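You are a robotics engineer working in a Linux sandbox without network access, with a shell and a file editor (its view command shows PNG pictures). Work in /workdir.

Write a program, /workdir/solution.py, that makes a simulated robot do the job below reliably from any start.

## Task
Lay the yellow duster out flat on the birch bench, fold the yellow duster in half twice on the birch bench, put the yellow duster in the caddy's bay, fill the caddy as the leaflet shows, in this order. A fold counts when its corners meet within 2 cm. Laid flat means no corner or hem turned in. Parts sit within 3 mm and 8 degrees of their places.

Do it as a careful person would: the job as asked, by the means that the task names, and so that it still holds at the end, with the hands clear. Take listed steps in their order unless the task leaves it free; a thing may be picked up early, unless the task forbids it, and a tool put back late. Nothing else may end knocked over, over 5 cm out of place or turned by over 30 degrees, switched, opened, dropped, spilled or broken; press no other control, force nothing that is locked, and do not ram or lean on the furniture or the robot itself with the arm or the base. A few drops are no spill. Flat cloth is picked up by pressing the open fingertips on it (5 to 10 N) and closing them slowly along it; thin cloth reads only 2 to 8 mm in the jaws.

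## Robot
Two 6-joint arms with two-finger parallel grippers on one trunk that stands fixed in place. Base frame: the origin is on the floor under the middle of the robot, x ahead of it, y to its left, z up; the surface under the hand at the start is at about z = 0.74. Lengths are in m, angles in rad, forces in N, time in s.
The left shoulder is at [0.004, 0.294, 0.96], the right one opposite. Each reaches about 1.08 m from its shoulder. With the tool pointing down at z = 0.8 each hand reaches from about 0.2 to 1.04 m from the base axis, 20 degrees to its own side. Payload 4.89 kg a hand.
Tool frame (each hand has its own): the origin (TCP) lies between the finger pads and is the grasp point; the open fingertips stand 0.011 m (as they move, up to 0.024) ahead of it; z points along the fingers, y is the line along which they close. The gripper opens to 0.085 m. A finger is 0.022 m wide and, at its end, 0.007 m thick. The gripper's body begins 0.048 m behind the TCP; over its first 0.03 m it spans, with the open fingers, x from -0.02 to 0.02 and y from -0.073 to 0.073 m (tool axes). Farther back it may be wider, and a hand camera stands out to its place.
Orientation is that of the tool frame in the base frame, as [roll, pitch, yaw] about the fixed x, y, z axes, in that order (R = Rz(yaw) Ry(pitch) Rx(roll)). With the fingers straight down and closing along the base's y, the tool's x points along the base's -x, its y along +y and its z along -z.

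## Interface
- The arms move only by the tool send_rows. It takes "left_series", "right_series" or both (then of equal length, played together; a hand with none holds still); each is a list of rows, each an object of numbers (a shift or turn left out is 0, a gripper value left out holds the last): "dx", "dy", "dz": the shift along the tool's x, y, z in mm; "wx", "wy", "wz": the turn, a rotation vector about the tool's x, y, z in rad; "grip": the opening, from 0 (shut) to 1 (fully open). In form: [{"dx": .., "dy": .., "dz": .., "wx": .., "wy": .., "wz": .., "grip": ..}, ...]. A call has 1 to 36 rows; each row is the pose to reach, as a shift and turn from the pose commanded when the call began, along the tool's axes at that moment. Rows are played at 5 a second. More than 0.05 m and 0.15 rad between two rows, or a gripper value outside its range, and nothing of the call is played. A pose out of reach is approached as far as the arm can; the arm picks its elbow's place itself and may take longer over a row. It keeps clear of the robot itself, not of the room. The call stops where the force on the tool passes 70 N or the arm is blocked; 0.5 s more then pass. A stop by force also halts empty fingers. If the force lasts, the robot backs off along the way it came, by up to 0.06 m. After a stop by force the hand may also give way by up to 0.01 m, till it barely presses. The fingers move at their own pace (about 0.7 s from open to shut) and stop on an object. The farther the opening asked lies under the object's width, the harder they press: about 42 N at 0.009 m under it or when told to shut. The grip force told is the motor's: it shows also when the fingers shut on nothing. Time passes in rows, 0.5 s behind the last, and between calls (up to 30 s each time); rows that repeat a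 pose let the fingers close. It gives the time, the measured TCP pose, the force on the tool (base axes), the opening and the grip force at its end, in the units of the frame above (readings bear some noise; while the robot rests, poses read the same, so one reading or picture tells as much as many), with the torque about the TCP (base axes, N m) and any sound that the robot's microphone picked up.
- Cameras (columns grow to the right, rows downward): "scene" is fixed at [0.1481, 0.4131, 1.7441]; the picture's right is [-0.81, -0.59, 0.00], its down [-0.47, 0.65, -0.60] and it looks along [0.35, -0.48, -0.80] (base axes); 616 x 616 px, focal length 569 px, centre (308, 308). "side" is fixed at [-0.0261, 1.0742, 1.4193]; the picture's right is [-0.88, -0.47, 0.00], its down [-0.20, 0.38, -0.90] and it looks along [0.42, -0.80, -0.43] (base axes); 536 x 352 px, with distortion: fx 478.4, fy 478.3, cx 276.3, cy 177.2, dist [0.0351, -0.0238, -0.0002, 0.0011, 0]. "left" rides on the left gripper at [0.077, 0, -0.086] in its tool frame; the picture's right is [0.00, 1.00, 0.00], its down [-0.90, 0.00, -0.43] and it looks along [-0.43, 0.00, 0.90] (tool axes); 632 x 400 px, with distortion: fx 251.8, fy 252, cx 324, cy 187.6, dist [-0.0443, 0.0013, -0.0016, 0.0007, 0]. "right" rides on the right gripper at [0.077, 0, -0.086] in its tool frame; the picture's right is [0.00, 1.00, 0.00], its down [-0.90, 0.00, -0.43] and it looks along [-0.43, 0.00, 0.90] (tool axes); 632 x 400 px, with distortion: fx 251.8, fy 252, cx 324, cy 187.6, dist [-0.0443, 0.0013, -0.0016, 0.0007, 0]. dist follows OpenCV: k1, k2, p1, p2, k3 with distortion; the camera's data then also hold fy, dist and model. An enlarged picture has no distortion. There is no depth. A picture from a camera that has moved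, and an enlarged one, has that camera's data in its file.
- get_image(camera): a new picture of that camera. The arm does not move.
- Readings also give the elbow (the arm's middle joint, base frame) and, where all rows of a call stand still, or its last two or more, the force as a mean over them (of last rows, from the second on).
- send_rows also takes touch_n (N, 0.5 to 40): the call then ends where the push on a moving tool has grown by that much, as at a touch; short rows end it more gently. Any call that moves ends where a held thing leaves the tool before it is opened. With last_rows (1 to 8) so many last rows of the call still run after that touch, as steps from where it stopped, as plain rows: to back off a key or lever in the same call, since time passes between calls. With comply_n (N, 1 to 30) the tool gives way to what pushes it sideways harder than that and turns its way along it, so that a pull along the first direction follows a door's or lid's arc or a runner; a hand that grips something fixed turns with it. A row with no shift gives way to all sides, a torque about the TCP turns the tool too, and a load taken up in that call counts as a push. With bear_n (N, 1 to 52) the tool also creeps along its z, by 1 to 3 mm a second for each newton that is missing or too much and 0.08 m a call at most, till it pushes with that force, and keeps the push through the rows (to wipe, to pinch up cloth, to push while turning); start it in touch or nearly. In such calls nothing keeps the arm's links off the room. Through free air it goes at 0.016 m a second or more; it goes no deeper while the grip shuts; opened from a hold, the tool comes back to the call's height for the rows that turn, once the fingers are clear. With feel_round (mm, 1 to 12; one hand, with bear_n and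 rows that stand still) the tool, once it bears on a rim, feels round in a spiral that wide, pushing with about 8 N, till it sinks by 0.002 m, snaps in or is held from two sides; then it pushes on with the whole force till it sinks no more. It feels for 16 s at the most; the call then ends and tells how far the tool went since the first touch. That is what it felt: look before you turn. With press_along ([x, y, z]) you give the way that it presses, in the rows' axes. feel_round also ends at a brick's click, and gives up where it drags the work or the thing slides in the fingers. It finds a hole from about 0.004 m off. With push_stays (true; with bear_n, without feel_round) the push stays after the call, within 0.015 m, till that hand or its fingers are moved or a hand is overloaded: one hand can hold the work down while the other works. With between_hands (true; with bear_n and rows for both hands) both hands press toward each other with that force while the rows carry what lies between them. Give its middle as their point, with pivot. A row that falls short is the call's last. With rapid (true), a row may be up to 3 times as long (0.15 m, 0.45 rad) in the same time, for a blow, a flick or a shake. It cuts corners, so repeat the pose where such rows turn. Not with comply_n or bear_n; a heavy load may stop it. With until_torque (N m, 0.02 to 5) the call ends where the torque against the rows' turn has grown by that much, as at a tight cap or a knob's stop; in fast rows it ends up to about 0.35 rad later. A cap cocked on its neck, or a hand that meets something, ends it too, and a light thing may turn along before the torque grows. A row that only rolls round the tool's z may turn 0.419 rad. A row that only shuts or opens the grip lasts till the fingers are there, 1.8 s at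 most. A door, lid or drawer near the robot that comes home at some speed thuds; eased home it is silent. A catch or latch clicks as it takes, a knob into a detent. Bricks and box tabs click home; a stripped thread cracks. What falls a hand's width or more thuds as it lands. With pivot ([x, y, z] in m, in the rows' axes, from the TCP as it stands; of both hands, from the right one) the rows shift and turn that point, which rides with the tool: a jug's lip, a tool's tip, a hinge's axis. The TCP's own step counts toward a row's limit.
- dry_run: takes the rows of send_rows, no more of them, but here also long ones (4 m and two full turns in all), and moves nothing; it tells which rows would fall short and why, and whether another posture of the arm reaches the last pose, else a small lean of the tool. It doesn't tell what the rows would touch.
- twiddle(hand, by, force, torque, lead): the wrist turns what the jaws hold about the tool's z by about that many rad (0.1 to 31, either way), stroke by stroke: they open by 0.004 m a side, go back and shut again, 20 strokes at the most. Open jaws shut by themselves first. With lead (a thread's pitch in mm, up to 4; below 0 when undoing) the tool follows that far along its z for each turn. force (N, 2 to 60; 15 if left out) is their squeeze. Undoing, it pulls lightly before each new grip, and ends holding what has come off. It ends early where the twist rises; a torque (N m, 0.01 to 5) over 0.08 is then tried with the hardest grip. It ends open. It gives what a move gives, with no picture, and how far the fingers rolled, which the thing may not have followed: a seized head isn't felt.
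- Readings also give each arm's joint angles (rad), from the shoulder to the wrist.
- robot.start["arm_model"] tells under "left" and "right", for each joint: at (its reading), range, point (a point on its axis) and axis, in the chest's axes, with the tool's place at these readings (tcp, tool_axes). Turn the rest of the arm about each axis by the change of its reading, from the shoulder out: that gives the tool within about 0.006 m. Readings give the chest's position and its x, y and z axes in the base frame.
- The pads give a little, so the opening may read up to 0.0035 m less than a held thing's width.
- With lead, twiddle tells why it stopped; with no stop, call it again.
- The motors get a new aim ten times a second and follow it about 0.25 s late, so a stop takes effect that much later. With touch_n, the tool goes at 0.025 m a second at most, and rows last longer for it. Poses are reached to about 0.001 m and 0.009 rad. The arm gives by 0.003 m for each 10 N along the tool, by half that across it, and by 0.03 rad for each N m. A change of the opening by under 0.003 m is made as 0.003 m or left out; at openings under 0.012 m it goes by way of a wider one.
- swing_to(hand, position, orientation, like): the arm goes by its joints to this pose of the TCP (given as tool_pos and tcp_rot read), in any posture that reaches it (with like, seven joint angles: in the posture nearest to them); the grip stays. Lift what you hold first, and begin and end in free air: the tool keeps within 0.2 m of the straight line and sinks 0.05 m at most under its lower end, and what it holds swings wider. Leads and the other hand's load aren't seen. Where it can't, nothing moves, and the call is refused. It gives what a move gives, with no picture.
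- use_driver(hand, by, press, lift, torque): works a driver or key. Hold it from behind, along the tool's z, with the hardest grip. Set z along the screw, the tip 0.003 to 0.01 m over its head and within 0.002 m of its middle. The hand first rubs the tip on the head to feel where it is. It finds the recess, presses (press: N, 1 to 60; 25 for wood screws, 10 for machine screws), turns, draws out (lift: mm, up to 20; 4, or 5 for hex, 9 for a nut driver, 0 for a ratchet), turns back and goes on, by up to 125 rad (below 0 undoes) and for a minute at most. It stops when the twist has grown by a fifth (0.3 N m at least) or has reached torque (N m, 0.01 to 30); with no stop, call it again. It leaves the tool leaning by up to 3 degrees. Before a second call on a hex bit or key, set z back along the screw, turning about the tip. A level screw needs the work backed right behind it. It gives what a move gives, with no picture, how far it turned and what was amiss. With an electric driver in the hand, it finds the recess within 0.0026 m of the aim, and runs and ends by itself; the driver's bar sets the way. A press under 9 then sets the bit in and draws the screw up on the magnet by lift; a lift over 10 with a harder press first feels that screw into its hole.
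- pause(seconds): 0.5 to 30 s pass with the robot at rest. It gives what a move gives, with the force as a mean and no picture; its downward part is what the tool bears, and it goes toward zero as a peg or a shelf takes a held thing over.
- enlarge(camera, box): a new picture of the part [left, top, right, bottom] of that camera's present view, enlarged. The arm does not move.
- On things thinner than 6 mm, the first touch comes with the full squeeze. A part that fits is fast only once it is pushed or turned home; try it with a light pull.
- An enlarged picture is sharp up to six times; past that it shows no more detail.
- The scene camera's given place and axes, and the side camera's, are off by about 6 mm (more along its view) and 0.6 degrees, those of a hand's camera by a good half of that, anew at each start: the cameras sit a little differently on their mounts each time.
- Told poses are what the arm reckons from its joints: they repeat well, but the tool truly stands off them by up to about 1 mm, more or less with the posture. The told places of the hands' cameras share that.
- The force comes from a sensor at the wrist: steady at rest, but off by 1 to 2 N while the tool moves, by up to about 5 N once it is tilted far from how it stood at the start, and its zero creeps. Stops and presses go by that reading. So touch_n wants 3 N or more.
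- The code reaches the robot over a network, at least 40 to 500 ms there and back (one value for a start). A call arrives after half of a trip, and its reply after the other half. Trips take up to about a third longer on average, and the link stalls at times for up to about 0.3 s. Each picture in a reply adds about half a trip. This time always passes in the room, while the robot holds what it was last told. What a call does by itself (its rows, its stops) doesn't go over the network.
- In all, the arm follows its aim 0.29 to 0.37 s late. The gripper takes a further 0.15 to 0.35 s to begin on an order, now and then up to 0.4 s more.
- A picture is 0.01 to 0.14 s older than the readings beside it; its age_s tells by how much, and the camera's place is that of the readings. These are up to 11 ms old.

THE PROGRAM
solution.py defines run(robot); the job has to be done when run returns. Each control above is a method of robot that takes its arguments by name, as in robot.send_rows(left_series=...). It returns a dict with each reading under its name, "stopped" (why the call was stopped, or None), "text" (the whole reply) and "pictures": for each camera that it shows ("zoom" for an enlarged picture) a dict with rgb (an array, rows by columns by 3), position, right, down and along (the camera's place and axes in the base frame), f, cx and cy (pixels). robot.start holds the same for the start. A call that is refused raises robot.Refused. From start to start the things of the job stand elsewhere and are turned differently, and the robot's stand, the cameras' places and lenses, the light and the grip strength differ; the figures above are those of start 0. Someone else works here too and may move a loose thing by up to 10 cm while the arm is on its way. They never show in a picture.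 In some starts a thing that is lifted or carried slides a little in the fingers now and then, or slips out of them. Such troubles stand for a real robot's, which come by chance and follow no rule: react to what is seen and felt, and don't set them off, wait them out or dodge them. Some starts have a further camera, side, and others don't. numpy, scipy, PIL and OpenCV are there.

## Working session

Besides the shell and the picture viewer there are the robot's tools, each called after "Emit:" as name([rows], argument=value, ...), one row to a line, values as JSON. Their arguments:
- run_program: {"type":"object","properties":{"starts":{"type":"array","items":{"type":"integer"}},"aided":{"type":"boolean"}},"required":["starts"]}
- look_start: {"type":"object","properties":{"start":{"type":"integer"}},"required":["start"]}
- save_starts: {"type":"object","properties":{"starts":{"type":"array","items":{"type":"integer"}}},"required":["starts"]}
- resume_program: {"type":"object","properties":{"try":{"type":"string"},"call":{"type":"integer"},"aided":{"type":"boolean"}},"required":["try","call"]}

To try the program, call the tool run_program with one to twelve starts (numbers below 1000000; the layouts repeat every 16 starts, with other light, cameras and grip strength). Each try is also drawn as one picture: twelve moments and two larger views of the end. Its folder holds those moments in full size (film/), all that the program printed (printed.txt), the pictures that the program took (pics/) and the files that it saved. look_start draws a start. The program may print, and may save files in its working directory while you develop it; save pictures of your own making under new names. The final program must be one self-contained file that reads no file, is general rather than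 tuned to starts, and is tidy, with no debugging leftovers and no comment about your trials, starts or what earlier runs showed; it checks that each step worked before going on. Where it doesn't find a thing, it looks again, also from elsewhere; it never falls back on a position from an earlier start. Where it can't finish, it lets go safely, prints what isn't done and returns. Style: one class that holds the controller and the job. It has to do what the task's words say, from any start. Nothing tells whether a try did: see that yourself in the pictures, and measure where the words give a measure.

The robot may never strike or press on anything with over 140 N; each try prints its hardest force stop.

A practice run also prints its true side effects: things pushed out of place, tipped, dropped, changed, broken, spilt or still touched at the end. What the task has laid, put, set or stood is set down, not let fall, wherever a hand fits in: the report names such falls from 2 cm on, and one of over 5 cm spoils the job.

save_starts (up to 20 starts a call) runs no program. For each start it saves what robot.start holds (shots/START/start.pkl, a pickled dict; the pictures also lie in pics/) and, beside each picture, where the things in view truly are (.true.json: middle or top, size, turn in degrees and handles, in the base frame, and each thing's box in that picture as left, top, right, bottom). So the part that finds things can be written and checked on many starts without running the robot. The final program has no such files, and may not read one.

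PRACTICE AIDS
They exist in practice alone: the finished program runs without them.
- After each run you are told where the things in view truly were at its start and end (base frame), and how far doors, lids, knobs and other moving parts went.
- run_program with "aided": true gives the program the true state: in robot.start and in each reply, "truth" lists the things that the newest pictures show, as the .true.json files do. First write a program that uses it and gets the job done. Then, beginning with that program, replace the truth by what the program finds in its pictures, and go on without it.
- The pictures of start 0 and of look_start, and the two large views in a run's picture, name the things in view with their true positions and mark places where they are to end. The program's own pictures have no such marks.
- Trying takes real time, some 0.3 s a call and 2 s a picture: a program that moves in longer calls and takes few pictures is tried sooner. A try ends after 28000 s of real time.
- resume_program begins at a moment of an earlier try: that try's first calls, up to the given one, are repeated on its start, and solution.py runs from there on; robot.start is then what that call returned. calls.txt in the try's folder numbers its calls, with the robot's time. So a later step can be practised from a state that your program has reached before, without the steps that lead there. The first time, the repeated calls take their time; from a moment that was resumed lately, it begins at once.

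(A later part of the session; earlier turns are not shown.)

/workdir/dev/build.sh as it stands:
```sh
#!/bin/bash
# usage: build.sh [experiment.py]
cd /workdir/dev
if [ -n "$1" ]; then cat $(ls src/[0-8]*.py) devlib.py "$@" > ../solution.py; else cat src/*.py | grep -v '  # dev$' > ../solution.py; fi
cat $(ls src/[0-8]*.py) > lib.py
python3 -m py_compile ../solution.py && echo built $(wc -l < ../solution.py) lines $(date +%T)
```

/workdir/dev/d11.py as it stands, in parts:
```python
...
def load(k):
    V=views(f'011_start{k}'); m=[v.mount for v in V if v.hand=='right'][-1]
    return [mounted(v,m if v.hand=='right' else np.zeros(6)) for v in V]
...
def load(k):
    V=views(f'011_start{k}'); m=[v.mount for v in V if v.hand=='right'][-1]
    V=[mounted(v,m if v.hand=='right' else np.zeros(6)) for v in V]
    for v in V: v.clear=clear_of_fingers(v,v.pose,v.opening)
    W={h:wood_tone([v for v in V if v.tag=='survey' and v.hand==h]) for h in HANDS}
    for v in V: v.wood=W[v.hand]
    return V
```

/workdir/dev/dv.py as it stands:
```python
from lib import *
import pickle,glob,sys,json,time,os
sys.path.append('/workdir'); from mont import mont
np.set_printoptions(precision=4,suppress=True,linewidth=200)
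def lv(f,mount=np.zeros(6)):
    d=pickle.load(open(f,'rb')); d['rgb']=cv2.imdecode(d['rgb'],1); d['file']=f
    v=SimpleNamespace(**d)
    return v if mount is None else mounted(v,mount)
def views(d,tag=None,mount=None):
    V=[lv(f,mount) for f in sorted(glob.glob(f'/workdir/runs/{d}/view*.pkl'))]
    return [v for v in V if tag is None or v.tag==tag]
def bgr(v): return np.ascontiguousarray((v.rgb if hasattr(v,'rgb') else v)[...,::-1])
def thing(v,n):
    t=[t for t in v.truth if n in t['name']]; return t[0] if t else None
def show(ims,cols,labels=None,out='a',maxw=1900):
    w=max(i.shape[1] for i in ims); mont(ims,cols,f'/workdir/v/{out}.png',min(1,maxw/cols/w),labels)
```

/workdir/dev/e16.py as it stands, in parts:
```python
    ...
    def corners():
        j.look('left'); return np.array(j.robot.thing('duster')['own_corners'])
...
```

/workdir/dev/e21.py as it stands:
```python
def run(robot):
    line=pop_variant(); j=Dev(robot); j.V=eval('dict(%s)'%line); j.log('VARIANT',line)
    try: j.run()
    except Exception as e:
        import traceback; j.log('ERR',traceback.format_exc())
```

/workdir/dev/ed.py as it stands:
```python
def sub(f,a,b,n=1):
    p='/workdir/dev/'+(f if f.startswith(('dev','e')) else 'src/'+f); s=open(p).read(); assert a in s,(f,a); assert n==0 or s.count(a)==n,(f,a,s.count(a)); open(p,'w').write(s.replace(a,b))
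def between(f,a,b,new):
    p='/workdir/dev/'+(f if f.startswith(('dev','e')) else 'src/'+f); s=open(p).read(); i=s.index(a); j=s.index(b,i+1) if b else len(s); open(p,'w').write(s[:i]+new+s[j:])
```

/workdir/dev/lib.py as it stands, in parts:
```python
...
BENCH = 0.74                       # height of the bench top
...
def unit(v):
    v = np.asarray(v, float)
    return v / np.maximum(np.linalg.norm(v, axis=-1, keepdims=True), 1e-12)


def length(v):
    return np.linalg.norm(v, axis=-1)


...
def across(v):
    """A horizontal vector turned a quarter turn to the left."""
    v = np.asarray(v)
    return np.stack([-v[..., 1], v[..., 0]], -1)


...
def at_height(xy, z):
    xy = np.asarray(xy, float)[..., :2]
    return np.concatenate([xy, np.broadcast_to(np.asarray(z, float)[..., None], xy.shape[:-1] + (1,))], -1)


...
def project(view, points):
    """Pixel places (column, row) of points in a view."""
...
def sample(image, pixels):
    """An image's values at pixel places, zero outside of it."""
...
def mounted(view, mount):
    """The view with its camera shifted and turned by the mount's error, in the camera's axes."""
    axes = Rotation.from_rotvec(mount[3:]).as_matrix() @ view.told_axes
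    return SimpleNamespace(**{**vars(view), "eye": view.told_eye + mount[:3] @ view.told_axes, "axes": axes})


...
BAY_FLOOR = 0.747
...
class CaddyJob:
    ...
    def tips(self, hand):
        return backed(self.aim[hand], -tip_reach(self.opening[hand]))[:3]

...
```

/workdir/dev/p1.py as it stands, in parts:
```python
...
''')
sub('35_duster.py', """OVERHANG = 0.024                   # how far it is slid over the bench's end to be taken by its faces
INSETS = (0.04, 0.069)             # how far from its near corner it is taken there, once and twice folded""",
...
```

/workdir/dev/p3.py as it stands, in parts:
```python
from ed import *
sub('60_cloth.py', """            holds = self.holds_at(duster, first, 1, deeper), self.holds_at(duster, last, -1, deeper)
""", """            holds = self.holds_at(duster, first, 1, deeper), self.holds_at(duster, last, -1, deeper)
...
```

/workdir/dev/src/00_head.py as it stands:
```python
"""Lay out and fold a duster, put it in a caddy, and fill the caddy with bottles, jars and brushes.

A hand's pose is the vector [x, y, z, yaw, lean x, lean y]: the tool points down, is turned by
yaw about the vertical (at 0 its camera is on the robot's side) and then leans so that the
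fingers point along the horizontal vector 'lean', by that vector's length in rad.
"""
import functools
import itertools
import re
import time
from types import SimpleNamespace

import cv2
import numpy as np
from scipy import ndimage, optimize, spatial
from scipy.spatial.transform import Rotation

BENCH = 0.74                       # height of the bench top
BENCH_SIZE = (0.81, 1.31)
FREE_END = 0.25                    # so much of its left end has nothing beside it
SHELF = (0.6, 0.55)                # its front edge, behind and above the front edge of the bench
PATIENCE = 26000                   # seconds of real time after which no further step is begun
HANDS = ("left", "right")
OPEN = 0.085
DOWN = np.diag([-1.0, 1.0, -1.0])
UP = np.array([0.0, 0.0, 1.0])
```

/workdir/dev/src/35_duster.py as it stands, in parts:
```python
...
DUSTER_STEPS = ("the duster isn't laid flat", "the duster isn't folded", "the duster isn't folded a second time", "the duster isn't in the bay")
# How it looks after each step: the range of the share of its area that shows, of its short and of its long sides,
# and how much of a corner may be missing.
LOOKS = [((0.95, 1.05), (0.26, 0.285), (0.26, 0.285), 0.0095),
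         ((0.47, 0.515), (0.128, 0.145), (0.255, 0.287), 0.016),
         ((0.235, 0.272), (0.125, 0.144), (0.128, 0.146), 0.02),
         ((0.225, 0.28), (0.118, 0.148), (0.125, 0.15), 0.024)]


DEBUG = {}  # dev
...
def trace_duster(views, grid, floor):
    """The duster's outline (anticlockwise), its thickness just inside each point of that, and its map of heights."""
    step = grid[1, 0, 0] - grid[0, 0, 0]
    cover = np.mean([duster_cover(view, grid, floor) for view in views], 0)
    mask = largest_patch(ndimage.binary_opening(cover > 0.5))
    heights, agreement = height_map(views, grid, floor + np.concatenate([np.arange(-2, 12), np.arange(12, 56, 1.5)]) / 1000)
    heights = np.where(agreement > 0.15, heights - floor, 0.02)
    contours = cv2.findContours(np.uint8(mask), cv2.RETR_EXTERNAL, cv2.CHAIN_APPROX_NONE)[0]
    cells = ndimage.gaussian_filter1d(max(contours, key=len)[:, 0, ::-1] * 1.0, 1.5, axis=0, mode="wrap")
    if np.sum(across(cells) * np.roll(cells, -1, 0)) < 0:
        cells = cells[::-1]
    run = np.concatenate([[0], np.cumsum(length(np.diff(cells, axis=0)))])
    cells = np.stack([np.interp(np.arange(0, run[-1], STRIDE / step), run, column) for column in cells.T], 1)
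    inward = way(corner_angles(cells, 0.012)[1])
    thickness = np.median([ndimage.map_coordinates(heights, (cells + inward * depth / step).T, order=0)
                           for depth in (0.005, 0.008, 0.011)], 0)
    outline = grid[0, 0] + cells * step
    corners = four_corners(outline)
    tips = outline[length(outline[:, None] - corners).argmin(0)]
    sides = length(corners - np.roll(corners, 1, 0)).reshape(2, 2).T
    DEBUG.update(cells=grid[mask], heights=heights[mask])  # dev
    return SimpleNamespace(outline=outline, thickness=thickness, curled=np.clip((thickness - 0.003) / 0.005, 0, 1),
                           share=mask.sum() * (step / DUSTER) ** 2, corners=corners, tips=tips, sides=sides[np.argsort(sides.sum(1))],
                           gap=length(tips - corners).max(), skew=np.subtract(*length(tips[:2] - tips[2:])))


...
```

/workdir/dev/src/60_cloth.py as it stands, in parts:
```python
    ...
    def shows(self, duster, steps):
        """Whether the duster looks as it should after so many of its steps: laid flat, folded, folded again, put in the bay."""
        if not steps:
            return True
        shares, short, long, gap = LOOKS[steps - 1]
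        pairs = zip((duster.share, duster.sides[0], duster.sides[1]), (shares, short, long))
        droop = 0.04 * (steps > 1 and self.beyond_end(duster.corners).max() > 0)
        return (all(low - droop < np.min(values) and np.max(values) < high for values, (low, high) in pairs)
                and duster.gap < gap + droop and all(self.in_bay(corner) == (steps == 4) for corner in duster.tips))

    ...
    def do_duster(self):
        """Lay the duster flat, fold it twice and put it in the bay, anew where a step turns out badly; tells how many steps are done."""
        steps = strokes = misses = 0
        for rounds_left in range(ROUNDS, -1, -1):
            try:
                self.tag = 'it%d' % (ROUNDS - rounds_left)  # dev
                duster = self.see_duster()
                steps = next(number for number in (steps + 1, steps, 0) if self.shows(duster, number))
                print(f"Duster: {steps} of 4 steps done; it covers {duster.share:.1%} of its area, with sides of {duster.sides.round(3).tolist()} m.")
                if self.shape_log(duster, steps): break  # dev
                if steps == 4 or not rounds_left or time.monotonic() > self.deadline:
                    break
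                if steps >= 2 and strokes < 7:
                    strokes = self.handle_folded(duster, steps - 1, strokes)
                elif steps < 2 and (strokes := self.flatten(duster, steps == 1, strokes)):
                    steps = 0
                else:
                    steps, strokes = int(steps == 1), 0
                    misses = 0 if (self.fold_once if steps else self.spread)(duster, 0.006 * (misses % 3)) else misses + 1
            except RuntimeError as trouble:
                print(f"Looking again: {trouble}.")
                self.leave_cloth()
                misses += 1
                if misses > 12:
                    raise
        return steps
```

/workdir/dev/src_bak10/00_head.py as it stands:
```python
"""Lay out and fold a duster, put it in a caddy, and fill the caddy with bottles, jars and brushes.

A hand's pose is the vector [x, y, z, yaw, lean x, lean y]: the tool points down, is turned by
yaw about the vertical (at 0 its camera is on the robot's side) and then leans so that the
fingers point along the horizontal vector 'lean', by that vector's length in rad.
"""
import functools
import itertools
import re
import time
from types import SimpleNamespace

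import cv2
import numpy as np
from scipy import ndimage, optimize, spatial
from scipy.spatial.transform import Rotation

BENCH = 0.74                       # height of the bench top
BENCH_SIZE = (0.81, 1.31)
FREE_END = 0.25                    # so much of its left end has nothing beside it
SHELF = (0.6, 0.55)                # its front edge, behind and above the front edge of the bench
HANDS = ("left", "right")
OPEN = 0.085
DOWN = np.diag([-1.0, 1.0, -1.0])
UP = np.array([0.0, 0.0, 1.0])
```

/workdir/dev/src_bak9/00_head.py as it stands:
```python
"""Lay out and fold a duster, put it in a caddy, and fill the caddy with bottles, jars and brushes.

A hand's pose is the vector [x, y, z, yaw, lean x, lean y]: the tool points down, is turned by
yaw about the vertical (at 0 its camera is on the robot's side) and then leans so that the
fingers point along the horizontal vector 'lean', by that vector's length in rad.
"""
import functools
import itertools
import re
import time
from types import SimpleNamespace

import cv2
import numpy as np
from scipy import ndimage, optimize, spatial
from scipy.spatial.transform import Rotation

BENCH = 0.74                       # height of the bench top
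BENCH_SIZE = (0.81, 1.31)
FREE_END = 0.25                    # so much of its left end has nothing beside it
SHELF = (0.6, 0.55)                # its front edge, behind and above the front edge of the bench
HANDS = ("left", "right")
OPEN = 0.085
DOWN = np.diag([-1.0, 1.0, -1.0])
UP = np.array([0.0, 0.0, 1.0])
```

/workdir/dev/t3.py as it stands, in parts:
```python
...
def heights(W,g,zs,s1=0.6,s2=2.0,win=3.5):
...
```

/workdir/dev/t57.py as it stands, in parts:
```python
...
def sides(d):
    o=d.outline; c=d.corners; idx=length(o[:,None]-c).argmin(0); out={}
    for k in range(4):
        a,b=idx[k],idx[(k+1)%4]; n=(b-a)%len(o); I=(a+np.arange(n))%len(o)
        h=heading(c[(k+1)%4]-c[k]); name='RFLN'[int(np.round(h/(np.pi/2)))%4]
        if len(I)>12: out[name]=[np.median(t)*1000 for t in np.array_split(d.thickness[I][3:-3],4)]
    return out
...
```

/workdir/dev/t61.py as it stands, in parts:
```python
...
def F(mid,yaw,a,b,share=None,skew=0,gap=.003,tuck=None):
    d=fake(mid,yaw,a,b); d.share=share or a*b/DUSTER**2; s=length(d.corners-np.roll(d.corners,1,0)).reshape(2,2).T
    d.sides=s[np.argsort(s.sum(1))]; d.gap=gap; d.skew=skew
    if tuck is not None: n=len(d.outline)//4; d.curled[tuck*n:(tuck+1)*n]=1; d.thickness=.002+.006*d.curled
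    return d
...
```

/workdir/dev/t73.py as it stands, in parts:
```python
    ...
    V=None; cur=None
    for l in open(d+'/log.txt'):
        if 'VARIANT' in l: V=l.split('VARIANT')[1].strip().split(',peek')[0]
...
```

```bash
cd /workdir/dev; cat vq.py; sed -n '/def true_stage/,/def shape_log/p' devlib.py; sed -n '/    def look/,/    def [a-km-z]/p' devlib.py; sed -n '/^def height_map/,/^def /p' src/*.py
```

```text
from dv import *
import re
# vq.py COLS run:tag,tag ...  rectified top view(s) of the folded duster
ims=[];lab=[]; half=float(os.environ.get('H',.115))
for spec in sys.argv[2:]:
    run,tags=spec.split(':'); d=glob.glob('/workdir/runs/055_start'+run)[0] if len(run)==3 else '/workdir/runs/'+run; V=views(d.split('/')[-1])
    for tag in tags.split(','):
        if tag[0]=='p':
            v=[v for v in V if v.tag==tag][0]; ims.append(cv2.resize(bgr(v)[20:330,170:480],(300,300))); lab.append(run[-3:]+' '+tag); continue
        tag='it'+tag; _,steps,t,D=pickle.load(open(d+'/shape_%s.pkl'%tag,'rb')); W=[mounted(v,v.mount) for v in V if v.tag==tag][-4:]
        c=D.corners.mean(0); st=half/150; g=plan_grid(c-half,c+half,st)[:300,:300]; v=W[int(os.environ.get('N',0))]
        im=bgr(sample(v.rgb,project(v,at_height(g,0.748)))).astype(np.float32)[::-1,::-1]
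        im=np.uint8(np.clip(im+1.5*(im-cv2.GaussianBlur(im,(0,0),6)),0,255))
        P=lambda p:tuple(np.round((c+half-np.array(p[:2]))/st-1).astype(int)[::-1].tolist())
        for k,p in enumerate(t['own_corners']): cv2.circle(im,P(p),3,(255,255,255) if p[2]<0.7445 else (255,0,255),1)
        ims.append(im); lab.append('%s %s %.3f %s g%.0f'%(run[-3:],tag[2:],D.share,' '.join('%.0f'%x for x in D.sides.ravel()*1000),D.gap*1000))
show(ims,int(sys.argv[1]),lab,maxw=1980)
    def true_stage(s):
        t=s.robot.thing('duster')
        if not t: return None
        c=np.array(t['own_corners']); d=length(c[:,None]-c[None])
        half=min(max(d[0,1],d[2,3]),max(d[0,3],d[1,2])); inb=s.in_bay(np.array(t['centre'][:2]))
        return SimpleNamespace(open=t['lies_open'],half=half,quarter=d.max(),top=t['top_z'],bay=inb,cz=c[:,2].max())
    def shape_log(s,d,steps):
    def look(s,hand,at=None):
        v=super().look(hand,at); s.k+=1; v.hand,v.pose,v.opening=hand,s.measured(hand),s.width(hand)
        d={k:x for k,x in vars(v).items() if isinstance(x,(np.ndarray,tuple,str,float)) and (k=='rgb' or np.size(x)<100)}; d['state']=dict(duster=s.duster,corner=s.corner,caddy=s.caddy,board=s.board,blocks={k:h.points for k,h in s.blocks.items()},wood=s.wood,mounts=s.mount,parts=[(p.foot,p.axis,p.seated) for p in s.parts])
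        d['rgb']=cv2.imencode('.png',v.rgb)[1]; d['truth']=s.robot.truth; d['call']=s.robot.n; d['tag']=s.tag; d['mount']=s.mount[hand]
        pickle.dump(d,open('view%03d.pkl'%s.k,'wb')); return v
    def cl(s,tag=''):
def height_map(views, grid, heights):
    """For each cell of a map, the height at which the grain of the surface agrees best between views, and how well."""
    greys = [np.log(view.rgb.astype(np.float32).sum(-1) + 12) for view in views]
    scores = []
    for height in heights:
        grains = []
        for view, grey in zip(views, greys):
            grain = sample(grey, project(view, at_height(grid, height)))
            grain = cv2.GaussianBlur(grain, (0, 0), 0.6) - cv2.GaussianBlur(grain, (0, 0), 2.0)
            grains.append(grain / np.sqrt(cv2.GaussianBlur(grain * grain, (0, 0), 2.2) + 1e-7))
        products = np.sum(grains, 0) ** 2 - np.sum(np.square(grains), 0)
        scores.append(cv2.GaussianBlur(products / (len(views) * (len(views) - 1)), (0, 0), 3.0))
    weights = np.exp(25 * (scores - np.max(scores, 0))) * (np.abs(heights[:, None, None] - heights[np.argmax(scores, 0)]) < 0.003)
    return np.tensordot(heights, weights, 1) / weights.sum(0), np.max(scores, 0)


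def mounted(view, mount):
```

```bash
cd /workdir/dev; cat > t76.py <<'EOF'
from dv import *
from multiprocessing import Pool
def one(f):
    d=f.split('/')[-2]; tag,steps,t,D=pickle.load(open(f,'rb'))
    c=np.array(t['own_corners']); q=length(c[:,None]-c[None]).max()
    V=[mounted(v,v.mount) for v in views(d) if v.tag==tag][-4:]
    k=length(D.corners-c.mean(0)[:2]).argmin(); o=D.corners[k]; u=unit(D.corners[(k+1)%4]-o); w=across(u)
    a=np.arange(-.015,.085,.0005); g=o+a[None,:,None]*u+a[:,None,None]*w
    H=D.heights[spatial.cKDTree(D.cells).query(g)[1]]*(spatial.cKDTree(D.cells).query(g)[0]<.001)
    best=min(V,key=lambda v:unit(v.eye[:2]-o)@(u+w)) if hasattr(V[0],'eye') else V[0]
    fl=BAY_FLOOR if t['centre'][2]>0 and steps==4 else BENCH
    im=bgr(sample(best.rgb,project(best,at_height(g,fl+.008)))).astype(np.float32); im=np.uint8(np.clip(im+1.5*(im-cv2.GaussianBlur(im,(0,0),6)),0,255))
    hm=cv2.applyColorMap(np.uint8(np.clip(H/.026,0,1)*255),cv2.COLORMAP_TURBO)
    for p in c:
        P=tuple(int(round((x+.015)/.0005)) for x in ((p[:2]-o)@u,(p[:2]-o)@w)); cv2.circle(hm,P,3,(255,255,255),1); cv2.circle(im,P,2,(255,0,255),1)
    return q,np.vstack([im,hm]),'%s/%s q%.0f'%(d[1:3],d[-3:],q*1000),(d,tag,np.round([[(p[:2]-o)@u,(p[:2]-o)@w,p[2]-fl] for p in c],3)*1000)
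if __name__=='__main__':
    want=int(sys.argv[1]); F=[]
    for d in sorted(glob.glob('/workdir/runs/05[0-5]_*')):
        last=0
        for f in sorted(glob.glob(d+'/shape_it*.pkl'),key=lambda f:int(f.split('_it')[1][:-4])):
            x=pickle.load(open(f,'rb')); s=x[1]
            if s==want and last!=want: F.append(f)
            last=s
    R=sorted(Pool(2).map(one,F),key=lambda r:r[0])
    for r in R: print(r[2],r[3][1],r[3][2].astype(int).tolist())
    show([r[1] for r in R],7,[r[2] for r in R],maxw=1980)
EOF
timeout 120 python3 -u t76.py 3
```

```text
50/130 q7 it8 [[3, -1, 1], [2, 2, 1], [1, -1, 7], [3, 0, 2]]
54/150 q9 it12 [[1, 5, 6], [1, 5, 1], [0, 5, 9], [5, 3, 9]]
55/162 q10 it7 [[1, 0, 4], [0, 8, 1], [2, 0, 6], [3, 1, 6]]
54/151 q10 it15 [[0, 5, 8], [-2, 5, 4], [-1, 11, 1], [0, 12, 1]]
54/162 q10 it10 [[1, 3, 1], [3, 0, 9], [7, -1, 8], [1, 6, 7]]
55/148 q10 it5 [[2, 7, 2], [4, 10, 1], [1, 1, 5], [5, 1, 1]]
54/155 q11 it10 [[0, 2, 4], [2, 6, 6], [0, 0, 10], [1, 5, 0]]
54/152 q11 it11 [[-2, 11, 4], [-2, 14, 4], [1, 3, 4], [-2, 9, 9]]
53/146 q12 it11 [[5, 5, 1], [4, 6, 1], [0, 0, 10], [4, 2, 2]]
54/159 q12 it15 [[5, 8, 3], [0, 14, 1], [2, 2, 3], [4, 4, 3]]
50/125 q12 it9 [[6, 1, 4], [1, 6, 3], [6, 1, 3], [3, 10, 11]]
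50/127 q13 it8 [[6, -2, 5], [1, 10, 5], [3, 7, 1], [4, 7, 2]]
55/150 q14 it8 [[6, 2, 1], [0, 14, 3], [-1, 11, 3], [3, 4, 3]]
55/163 q14 it8 [[0, 3, 13], [4, 1, 11], [2, 11, 2], [-3, 8, 1]]
54/157 q15 it7 [[-2, 14, 2], [0, 8, 1], [1, 7, 4], [4, 0, 1]]
54/154 q16 it7 [[5, -1, 10], [2, 3, 3], [1, 10, 1], [0, 11, 1]]
54/156 q16 it11 [[7, 7, 10], [3, 14, 16], [2, 9, 1], [-1, 19, 5]]
54/148 q23 it10 [[8, 5, 14], [-1, 10, 3], [-2, 10, 1], [4, 10, 23]]
54/152 q23 it25 [[-1, 18, 2], [-1, 23, 8], [8, 2, 10], [2, 6, 14]]
54/161 q29 it18 [[6, 3, 3], [8, 6, 11], [0, 26, 1], [1, 32, 2]]
55/151 q35 it7 [[24, -4, 12], [-2, 10, 2], [-2, 15, 1], [5, 4, 11]]
```

View /workdir/v/a.png

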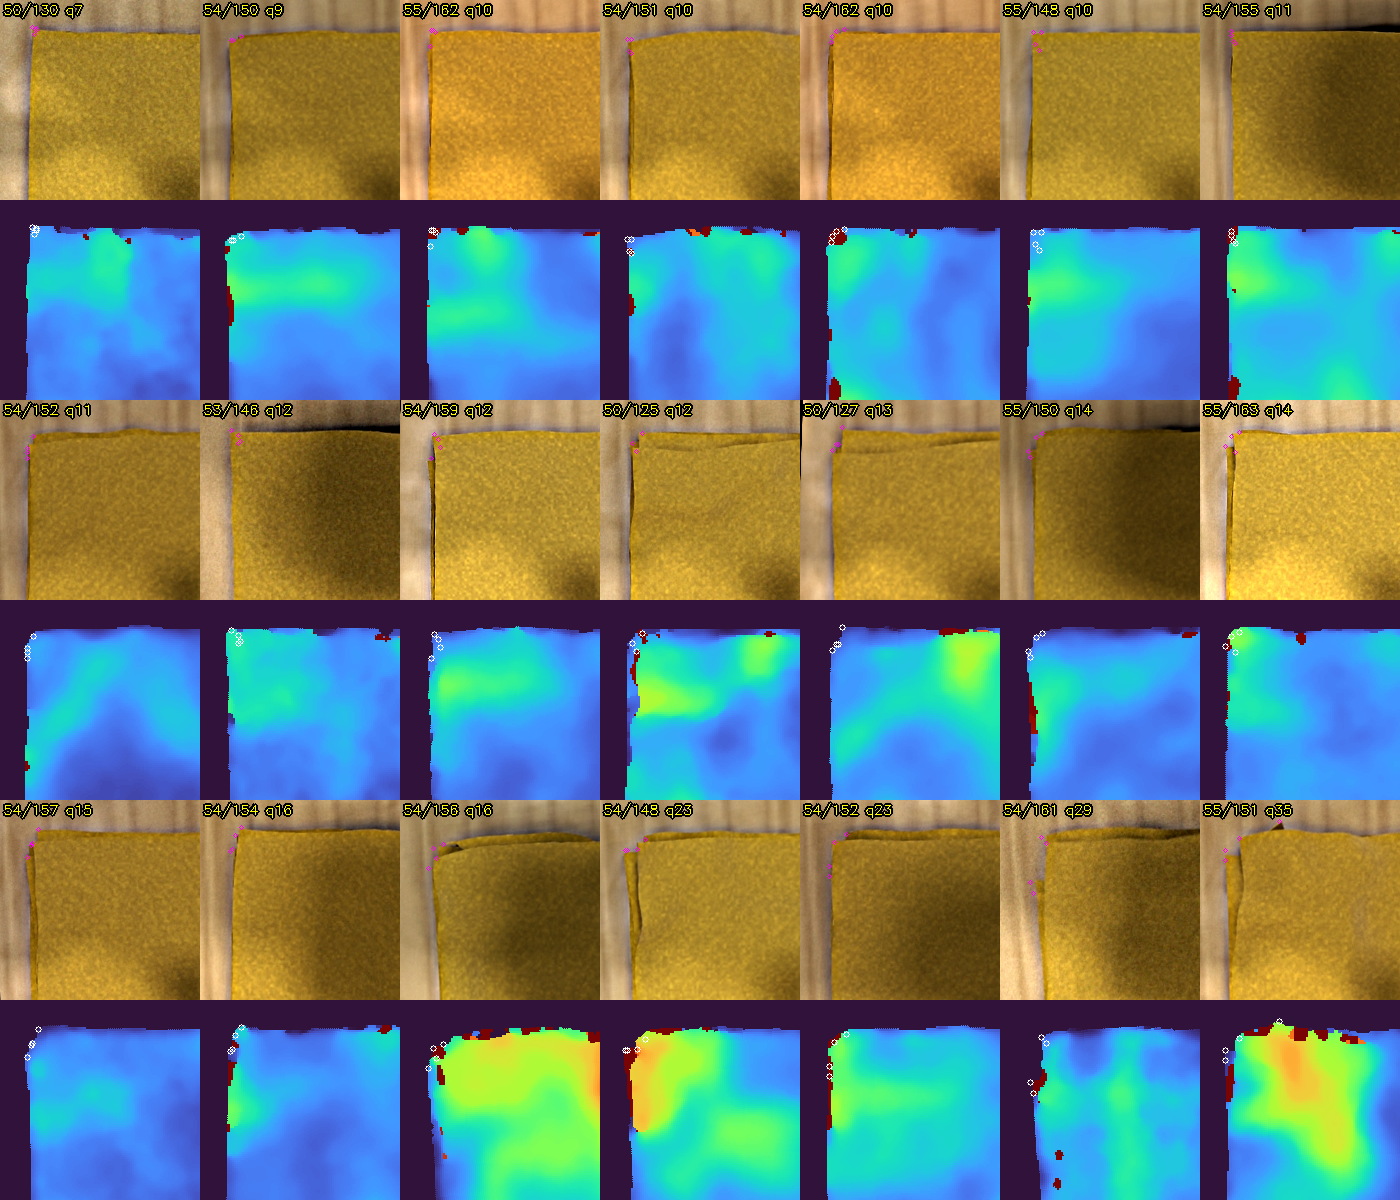

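```bash
cd /workdir/dev; python3 - <<'EOF'
s=open('t76.py').read()
s=s.replace("(d,tag,np.round([[(p[:2]-o)@u,(p[:2]-o)@w,p[2]-fl] for p in c],3)*1000)","(d,tag,np.round([[(p[:2]-o)@u,(p[:2]-o)@w,p[2]-fl] for p in c],3)*1000,'k%d minxy%d  lump %s  others %s su %.0f sw %.0f gap %.0f'%(k,np.argmin(D.corners.sum(1)),[round(1000*np.percentile(D.heights[length(D.cells-o-.018*(u+w))<r],p),1) for r,p in ((.014,50),(.02,50),(.02,75))],[round(1000*np.median(D.heights[length(D.cells-x-.025*unit(D.corners.mean(0)-x))<.014])) for x in np.roll(D.corners,-k,0)],1000*length(D.corners[(k+1)%4]-o),1000*length(D.corners[k-1]-o),1000*length(D.tips[k]-o)))")
s=s.replace("print(r[2],r[3][1],r[3][2].astype(int).tolist())","print(r[2],r[3][1],r[3][3].replace('np.float64',''),r[3][2].astype(int).tolist() if want==4 else '')")
s=s.replace("if s==want and last!=want: F.append(f)","if s==want and last!=want or (want==4 and s==0 and last==3 and x[2]['centre'][1]<.25 and x[3].share>.21): F.append(f)").replace("steps==4 else BENCH","steps!=3 else BENCH")
open('t76.py','w').write(s)
EOF
timeout 120 python3 -u t76.py 3;timeout 120 python3 -u t76.py 4
```

```text
50/130 q7 it8 k1 minxy1  lump [(7.3), (7.2), (7.8)]  others [7, 8, 10, 9] su 138 sw 137 gap 2 
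54/150 q9 it12 k2 minxy2  lump [(8.1), (8.4), (9.3)]  others [8, 5, 11, 13] su 137 sw 136 gap 4 
55/162 q10 it7 k2 minxy2  lump [(7.8), (8.0), (9.1)]  others [8, 5, 10, 11] su 137 sw 139 gap 2 
54/151 q10 it15 k2 minxy2  lump [(6.3), (6.4), (7.2)]  others [6, 4, 10, 14] su 136 sw 139 gap 5 
54/162 q10 it10 k2 minxy2  lump [(8.1), (7.4), (9.1)]  others [8, 4, 12, 18] su 136 sw 138 gap 2 
55/148 q10 it5 k2 minxy2  lump [(8.8), (8.5), (9.6)]  others [9, 6, 12, 14] su 138 sw 137 gap 2 
54/155 q11 it10 k2 minxy2  lump [(9.5), (9.1), (10.1)]  others [10, 5, 11, 15] su 136 sw 138 gap 1 
54/152 q11 it11 k2 minxy2  lump [(5.5), (5.5), (7.0)]  others [5, 5, 13, 16] su 136 sw 138 gap 3 
53/146 q12 it11 k1 minxy1  lump [(7.9), (8.0), (8.4)]  others [8, 5, 11, 14] su 141 sw 138 gap 1 
54/159 q12 it15 k1 minxy1  lump [(9.0), (8.8), (10.0)]  others [9, 6, 13, 17] su 139 sw 137 gap 4 
50/125 q12 it9 k2 minxy2  lump [(9.4), (9.3), (11.2)]  others [9, 14, 12, 19] su 137 sw 135 gap 4 
50/127 q13 it8 k1 minxy1  lump [(5.6), (5.5), (6.8)]  others [6, 7, 14, 16] su 139 sw 137 gap 7 
55/150 q14 it8 k2 minxy2  lump [(6.8), (6.7), (8.0)]  others [7, 4, 16, 17] su 139 sw 138 gap 5 
55/163 q14 it8 k2 minxy2  lump [(7.7), (7.6), (8.8)]  others [8, 5, 12, 15] su 139 sw 139 gap 2 
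54/157 q15 it7 k2 minxy2  lump [(5.4), (5.4), (6.2)]  others [5, 6, 11, 18] su 138 sw 137 gap 5 
54/154 q16 it7 k2 minxy2  lump [(5.4), (5.7), (6.4)]  others [5, 6, 12, 13] su 137 sw 138 gap 3 
54/156 q16 it11 k1 minxy1  lump [(13.8), (13.8), (14.3)]  others [14, 24, 17, 10] su 135 sw 144 gap 10 
54/148 q23 it10 k2 minxy2  lump [(14.2), (14.3), (16.3)]  others [14, 4, 15, 18] su 136 sw 137 gap 7 
54/152 q23 it25 k2 minxy2  lump [(9.1), (9.6), (10.8)]  others [9, 7, 14, 14] su 138 sw 144 gap 5 
54/161 q29 it18 k2 minxy2  lump [(6.4), (6.4), (7.9)]  others [6, 4, 14, 16] su 140 sw 149 gap 9 
55/151 q35 it7 k2 minxy2  lump [(13.4), (13.9), (16.8)]  others [13, 4, 16, 17] su 135 sw 135 gap 6 
54/152 q9 it13 k1 minxy2  lump [(6.3), (6.3), (7.4)]  others [6, 5, 40, 34] su 135 sw 113 gap 1 [[-6, 11, 5], [-3, 10, 5], [-3, 2, 7], [-4, 5, 9]]
54/154 q11 it9 k2 minxy1  lump [(5.8), (6.7), (8.0)]  others [6, 5, 17, 16] su 138 sw 129 gap 2 [[4, 1, 10], [1, 2, 3], [1, 6, 1], [5, 7, 1]]
53/146 q13 it13 k1 minxy2  lump [(6.7), (6.4), (7.6)]  others [7, 11, 10, 16] su 140 sw 143 gap 4 [[-1, 4, 5], [2, 3, 6], [10, -1, 1], [4, 5, 4]]
54/162 q14 it12 k1 minxy2  lump [(7.9), (7.4), (8.1)]  others [8, 15, 11, 4] su 142 sw 138 gap 2 [[2, 3, 8], [13, 0, 1], [4, 7, 1], [3, 4, 2]]
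50/127 q14 it10 k1 minxy1  lump [(5.7), (5.6), (7.4)]  others [6, 9, 17, 15] su 143 sw 137 gap 6 [[5, -1, 6], [2, 12, 4], [6, 12, 1], [12, 5, 1]]
54/159 q14 it17 k1 minxy1  lump [(9.4), (9.1), (10.0)]  others [9, 12, 12, 13] su 143 sw 139 gap 3 [[10, 0, 2], [15, 6, 1], [2, 2, 6], [5, 2, 3]]
55/148 q16 it7 k2 minxy2  lump [(8.7), (8.5), (9.0)]  others [9, 6, 11, 12] su 139 sw 139 gap 2 [[4, 4, 1], [5, 16, 1], [0, 1, 5], [3, 0, 1]]
54/152 q16 it27 k1 minxy2  lump [(7.7), (8.3), (9.5)]  others [7, 6, 38, 30] su 138 sw 110 gap 4 [[2, 13, 3], [3, 17, 5], [2, 1, 7], [0, 6, 13]]
54/150 q19 it14 k1 minxy1  lump [(9.1), (9.1), (9.6)]  others [9, 10, 11, 10] su 146 sw 143 gap 8 [[12, -1, 4], [9, 11, 1], [0, 11, 11], [8, 5, 12]]
55/151 q19 it9 k0 minxy1  lump [(7.8), (7.9), (8.4)]  others [8, 22, 14, 4] su 131 sw 147 gap 1 [[-1, 13, 6], [-1, 1, 9], [2, 1, 9], [14, 10, 1]]
54/155 q21 it12 k0 minxy1  lump [(8.6), (8.5), (9.7)]  others [9, 15, 11, 10] su 140 sw 145 gap 6 [[-2, 7, 6], [5, 12, 4], [15, -1, 1], [4, 11, 14]]
54/161 q22 it20 k2 minxy2  lump [(7.3), (8.1), (10.3)]  others [7, 8, 18, 18] su 143 sw 141 gap 7 [[2, 4, 1], [2, 10, 10], [22, 14, 1], [15, 21, 1]]
55/150 q30 it10 k1 minxy1  lump [(5.0), (5.6), (6.9)]  others [5, 1, 21, 20] su 154 sw 150 gap 25 [[23, 8, 1], [13, 28, 3], [9, 34, 3], [23, 13, 3]]
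```

View /workdir/v/a.png

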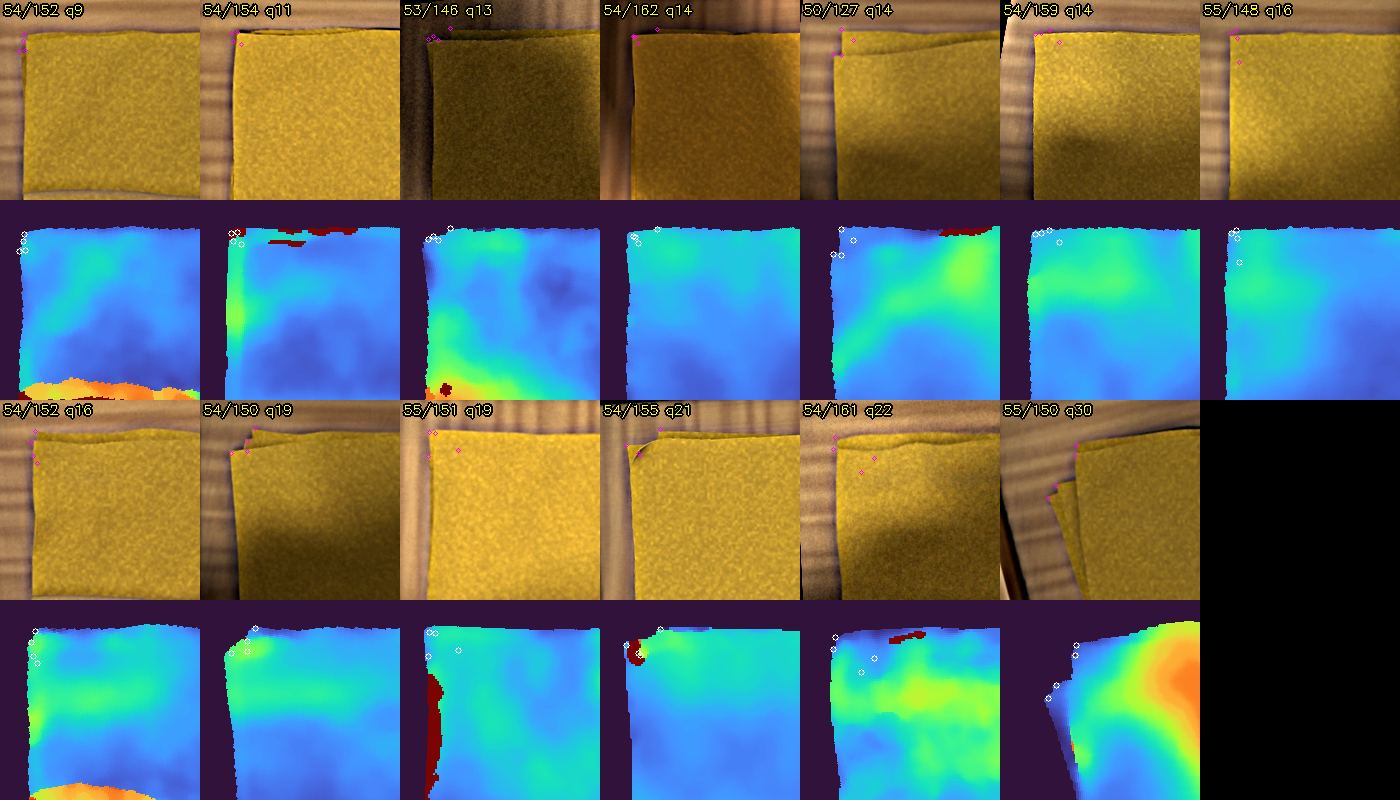

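```bash
cd /workdir/dev; cat > p5.py <<'EOF'
from ed import *
between('35_duster.py', "# How it looks after each step", "\n\nDEBUG", '''# How it looks after each step: the range of the share of its area that shows, of its short and of its long sides,
# how much of a corner may be missing, and how thick it may be at its near right corner, where the loose ones meet.
LOOKS = [((0.95, 1.05), (0.26, 0.285), (0.26, 0.285), 0.0095, np.inf),
         ((0.47, 0.515), (0.128, 0.145), (0.255, 0.287), 0.016, np.inf),
         ((0.235, 0.272), (0.125, 0.1435), (0.128, 0.1435), 0.02, 0.0118),
         ((0.225, 0.28), (0.118, 0.146), (0.125, 0.146), 0.024, np.inf)]
''')
sub('35_duster.py', """    DEBUG.update(""", """    nearest = corners[corners.sum(1).argmin()]
    patch = np.argsort(length(grid[mask] - nearest - 0.025 * unit(corners.mean(0) - nearest)))[:600]
    DEBUG.update(""")
sub('35_duster.py', "gap=length(tips - corners).max(), skew=np.subtract(*length(tips[:2] - tips[2:])))",
 "gap=length(tips - corners).max(), skew=np.subtract(*length(tips[:2] - tips[2:])),\n                           lump=np.median(heights[mask][patch]))")
sub('35_duster.py', "its thickness just inside each point of that, and its map of heights.", "its thickness just inside each point of that, and the measures of its shape.")
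sub('60_cloth.py', "shares, short, long, gap = LOOKS", "shares, short, long, gap, lump = LOOKS")
sub('60_cloth.py', "and duster.gap < gap + droop and all(", "and duster.gap < gap + droop and duster.lump < lump\n                and all(")
sub('60_cloth.py', """                print(f"Duster: {steps} of 4 steps done; it covers {duster.share:.1%} of its area, with sides of {duster.sides.round(3).tolist()} m.")
""", """                print(f"Duster: {steps} of 4 steps done; {duster.share:.1%} of it shows, sides {np.round(duster.sides.ravel() * 1000)} mm.")
""")
EOF
timeout 20 python3 p5.py; ./build.sh e21.py
grep -H "SHAPE" /workdir/runs/05[3-5]_*/log.txt | sed 's#/workdir/runs/##; s#/log.txt##; s/\[[0-9]* [0-9]*\] SHAPE//' > /tmp/sh.txt
echo half:; grep "stage 2" /tmp/sh.txt | awk '{ for(i=1;i<=NF;i++) if($i=="half") q=$(i+1); if (q>13) print }' | cut -c1-150; grep -c "stage 2" /tmp/sh.txt
echo flat:; grep "^054.*stage 1" /tmp/sh.txt | cut -c1-140 | awk '{ for(i=1;i<=NF;i++) if($i=="open") q=$(i+1); if (q<0.98) print }';  grep -c "^054.*stage 1" /tmp/sh.txt
cat > t77.py <<'EOF'
from dv import *
for f in sorted(glob.glob('/workdir/runs/05[3-5]_*/shape_it*.pkl')):
    tag,steps,t,D=pickle.load(open(f,'rb'))
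    if steps==3:
        n=D.corners[D.corners.sum(1).argmin()]; p=np.argsort(length(D.cells-n-.025*unit(D.corners.mean(0)-n)))[:600]; c=np.array(t['own_corners'])
        print(f[15:17],f[23:26],tag[2:],'q%.0f'%(1000*length(c[:,None]-c).max()),'L%.1f'%(1000*np.median(D.heights[p])),'S%.1f'%(1000*D.sides.max()),end=' | ')
EOF
timeout 100 python3 t77.py
```

```text
built 2197 lines 09:49:19
half:
053_start146: it9 stage 2 area 0.496 sides [138 134 275 271] gap 6 skew 0 h90 4 TRUE open 0.50 half 14 quarter 274 top 8 cz 8 bay 0
053_start146: it10 stage 2 area 0.497 sides [136 136 274 275] gap 6 skew 3 h90 4 TRUE open 0.50 half 17 quarter 275 top 8 cz 8 bay 0
054_start155: it9 stage 2 area 0.496 sides [137 136 270 273] gap 4 skew -1 h90 6 TRUE open 0.51 half 19 quarter 273 top 8 cz 5 bay 0
054_start156: it9 stage 2 area 0.492 sides [134 135 280 267] gap 3 skew 5 h90 9 TRUE open 0.50 half 14 quarter 269 top 12 cz 10 bay 0
054_start156: it10 stage 2 area 0.496 sides [134 135 272 279] gap 5 skew -3 h90 8 TRUE open 0.52 half 14 quarter 280 top 12 cz 10 bay 0
054_start159: it11 stage 2 area 0.505 sides [138 136 277 279] gap 11 skew -1 h90 6 TRUE open 0.50 half 17 quarter 282 top 12 cz 6 bay 0
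054_start159: it13 stage 2 area 0.478 sides [138 136 270 252] gap 6 skew 8 h90 5 TRUE open 0.50 half 14 quarter 269 top 10 cz 2 bay 0
055_start148: it4 stage 2 area 0.498 sides [136 136 274 274] gap 4 skew -1 h90 5 TRUE open 0.51 half 17 quarter 275 top 10 cz 9 bay 0
72
flat:
054_start148: it7 stage 1 area 0.964 sides [270 267 269 269] gap 5 skew 2 h90 4 TRUE open 0.97 half 269 quarter 383 top 8 cz 6 bay 0
054_start150: it9 stage 1 area 0.964 sides [268 264 272 270] gap 5 skew -1 h90 3 TRUE open 0.97 half 270 quarter 385 top 6 cz 5 bay 0
054_start152: it22 stage 1 area 0.969 sides [269 267 271 270] gap 6 skew -4 h90 4 TRUE open 0.97 half 267 quarter 384 top 9 cz 9 bay 0
054_start154: it3 stage 1 area 0.977 sides [270 269 273 272] gap 6 skew -0 h90 4 TRUE open 0.97 half 268 quarter 381 top 11 cz 11 bay 0
054_start156: it6 stage 1 area 0.963 sides [266 266 268 278] gap 8 skew -9 h90 5 TRUE open 0.96 half 266 quarter 377 top 19 cz 19 bay 0
054_start156: it7 stage 1 area 0.964 sides [267 268 271 270] gap 5 skew -3 h90 5 TRUE open 0.96 half 271 quarter 383 top 8 cz 7 bay 0
054_start157: it22 stage 1 area 0.963 sides [265 271 272 272] gap 8 skew 12 h90 5 TRUE open 0.96 half 268 quarter 386 top 15 cz 10 bay 0
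054_start157: it23 stage 1 area 0.969 sides [264 272 272 272] gap 4 skew 12 h90 4 TRUE open 0.97 half 271 quarter 389 top 14 cz 7 bay 0
054_start157: it24 stage 1 area 0.972 sides [264 271 272 273] gap 4 skew 11 h90 4 TRUE open 0.97 half 272 quarter 389 top 14 cz 6 bay 0
054_start157: it25 stage 1 area 0.974 sides [266 273 272 271] gap 3 skew 8 h90 4 TRUE open 0.97 half 271 quarter 389 top 14 cz 7 bay 0
054_start159: it10 stage 1 area 0.974 sides [268 270 269 275] gap 3 skew -3 h90 3 TRUE open 0.97 half 272 quarter 387 top 8 cz 5 bay 0
054_start161: it14 stage 1 area 0.971 sides [270 270 273 268] gap 7 skew 2 h90 5 TRUE open 0.97 half 266 quarter 380 top 8 cz 7 bay 0
054_start161: it15 stage 1 area 0.966 sides [271 266 275 263] gap 3 skew -4 h90 5 TRUE open 0.96 half 271 quarter 385 top 8 cz 7 bay 0
25
53 146 11 q12 L7.9 S141.9 | 53 146 12 q12 L7.9 S142.1 | 54 148 10 q23 L14.3 S139.0 | 54 148 11 q24 L14.0 S138.2 | 54 150 12 q9 L8.1 S141.4 | 54 150 13 q9 L7.9 S137.0 | 54 151 15 q10 L6.3 S139.0 | 54 151 16 q10 L7.1 S138.3 | 54 152 11 q11 L5.4 S140.7 | 54 152 12 q11 L6.0 S137.3 | 54 152 25 q23 L9.2 S144.0 | 54 152 26 q23 L8.9 S138.2 | 54 154 7 q16 L5.4 S141.4 | 54 154 8 q14 L5.6 S137.0 | 54 155 10 q11 L9.6 S139.8 | 54 155 11 q10 L8.8 S139.3 | 54 156 11 q16 L13.8 S144.0 | 54 156 12 q21 L11.3 S146.9 | 54 156 13 q26 L9.5 S141.3 | 54 157 7 q15 L5.4 S140.0 | 54 159 15 q12 L9.0 S140.8 | 54 159 16 q11 L8.2 S139.2 | 54 161 18 q29 L6.2 S149.1 | 54 161 19 q29 L6.6 S139.8 | 54 162 10 q10 L8.2 S140.3 | 54 162 11 q10 L7.8 S139.9 | 55 148 5 q10 L8.8 S140.7 | 55 148 6 q9 L8.7 S138.0 | 55 150 8 q14 L6.7 S139.6 | 55 150 9 q14 L6.6 S139.6 | 55 151 7 q35 L13.4 S139.2 | 55 151 8 q35 L13.0 S137.1 | 55 162 7 q10 L7.7 S139.5 | 55 162 8 q10 L7.9 S140.0 | 55 163 8 q14 L7.8 S141.6 | 55 163 9 q13 L7.7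 S140.5 | 
```

```bash
cd /workdir/dev; sed -i 's/d.gap=gap; d.skew=skew/d.gap=gap; d.skew=skew; d.lump=.008/' t61.py; timeout 100 python3 -u t61.py 3 12 | grep -v "^Duster" | cut -c1-330
sed -i 's/^PATIENCE = 26000  /PATIENCE = 8640   /' src/00_head.py; ./build.sh; cd ..; python3 -m pyflakes solution.py 2>&1 | head; grep -n "self\.log\|self\.V\b\|DEBUG\|self\.st(\|peek\|self\.note\|_log\|self\.tag\|wall()\|# dev\|open(\|pickle" solution.py; awk 'length>140 {print FILENAME": "NR": "length}' solution.py; grep -n PATIENCE solution.py
timeout 60 python3 - <<'EOF'
import ast,builtins,symtable
src=open('/workdir/solution.py').read(); tree=ast.parse(src)
top=symtable.symtable(src,'s','exec'); G={s.get_name() for s in top.get_symbols() if s.is_assigned() or s.is_imported() or s.is_namespace()}|set(dir(builtins))
used=set()
def walk(t):
    for s in t.get_symbols():
        if s.is_global() and s.is_referenced():
            used.add(s.get_name())
            if s.get_name() not in G: print('undefined',s.get_name(),t.get_name())
        elif t.get_type()=='function' and s.is_local() and not s.is_referenced() and s.get_name() not in('_','self','.0') and not any(c.lookup(s.get_name()).is_free() for c in t.get_children() if s.get_name() in c.get_identifiers()): print('unused local',s.get_name(),t.get_name())
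    for c in t.get_children(): walk(c)
walk(top); print('unused globals',G-used-set(dir(builtins))-{s.get_name() for s in top.get_symbols() if s.is_referenced()})
cls=[n for n in tree.body if isinstance(n,ast.ClassDef)][0]; meth={n.name for n in cls.body if isinstance(n,ast.FunctionDef)}
st={n.attr for n in ast.walk(cls) if isinstance(n,ast.Attribute) and isinstance(n.value,ast.Name) and n.value.id=='self' and isinstance(n.ctx,ast.Store)}
ld={n.attr for n in ast.walk(cls) if isinstance(n,ast.Attribute) and isinstance(n.value,ast.Name) and n.value.id=='self' and isinstance(n.ctx,ast.Load)}
print('missing attrs',ld-st-meth,'unused',(st|meth)-ld)
EOF
```

```text
3 4 lane 0.87 0 X 0 D[-25. -71.] 0 E0.29,c0.4 0 D[  4. 110.] 0 E0.29,c0.5 0 E0.29,c0.4 1 t1 t1 1 t1 1 F 2 s332.0 2 s-10.0 2 s12.0 2 G 3 s135.0 3 B 4 t438 cpu 4
12 4 lane 0.93 0 X 0 d0[ -10. -246.] E0.29,c0.4 0 d0[ -10. -246.] E0.29,c0.4 0 D[-10.  89.] 0 E0.29,c0.5 0 E0.29,c0.4 1 t1 t1 1 t1 1 F 2 s252.0 2 s-10.0 2 s12.0 2 G 3 s135.0 3 B 4 t441 cpu 5
built 2018 lines 09:49:45
python3.13: No module named pyflakes
284:    to_logs = np.array([[3, 3, 3], [2, -1, -1], [1, 1, -2]]) / 3
285:    lit = np.exp(2.2 * (tone + np.linspace(-0.9, 0.2, 60)[:, None, None] * SHADE) @ to_logs)
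286:    sheen = gloss * np.linspace(0, 1, 200)[:, None] ** 5 * np.exp(2.2 * SHEEN @ to_logs)
288:    np.add.at(table, tone_cells(np.log(lit + sheen) / 2.2 @ np.linalg.inv(to_logs)), 1 / 12000)
solution.py: 532: 144
solution.py: 595: 145
solution.py: 1357: 147
solution.py: 1449: 142
solution.py: 1610: 145
solution.py: 1665: 142
22:PATIENCE = 8640                    # seconds of real time after which no further step is begun
810:        self.deadline = time.monotonic() + PATIENCE
unused local tip hand_balls
unused local cells chances
unused local seen chances
unused local points paint_map
unused local paint paint_map
unused local grid wood_tone
unused local pose find_leaflet
unused local ring search_caddy
unused local contrast search_caddy
unused local run trace_duster
unused local inward trace_duster
unused local hidden colour_fits
unused local share colour_fits
unused local common colour_fits
unused local kind edge_fit
unused local axis edge_fit
unused local chest __init__
unused local speed rows_through
unused local starts rows_through
unused local times rows_through
unused local but room_gap
unused local leg legs_to
unused local legs within_reach
unused local x survey
unused local slant survey
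unused local plan hands_at
unused local stations hands_at
unused local side hands_at
unused local gap laying
unused local leaning lifts
unused local lay plan_way
unused local shift stroke
unused local slide pinch
unused local rise let_go
unused local starts leave_cloth
unused local tilt over_edge
unused local end over_edge
unused local courses over_edge
unused local deeper holds_at
unused local cost holds_at
unused local inward holds_at
unused local place sliding
unused local yaw sliding
unused local shift sliding
unused local turn sliding
unused local inward tug
unused local reach tug
unused local place tug
unused local side tug
unused local tip take_edge
unused local below take_edge
unused local closing take_edge
unused local far fold_again
unused local goal fold_again
unused local edges spot_parts
unused local fit spot_parts
unused local but crowding
unused local yaws placings
unused globals {'_', 'run'}
missing attrs set() unused {'__init__', 'run'}
```

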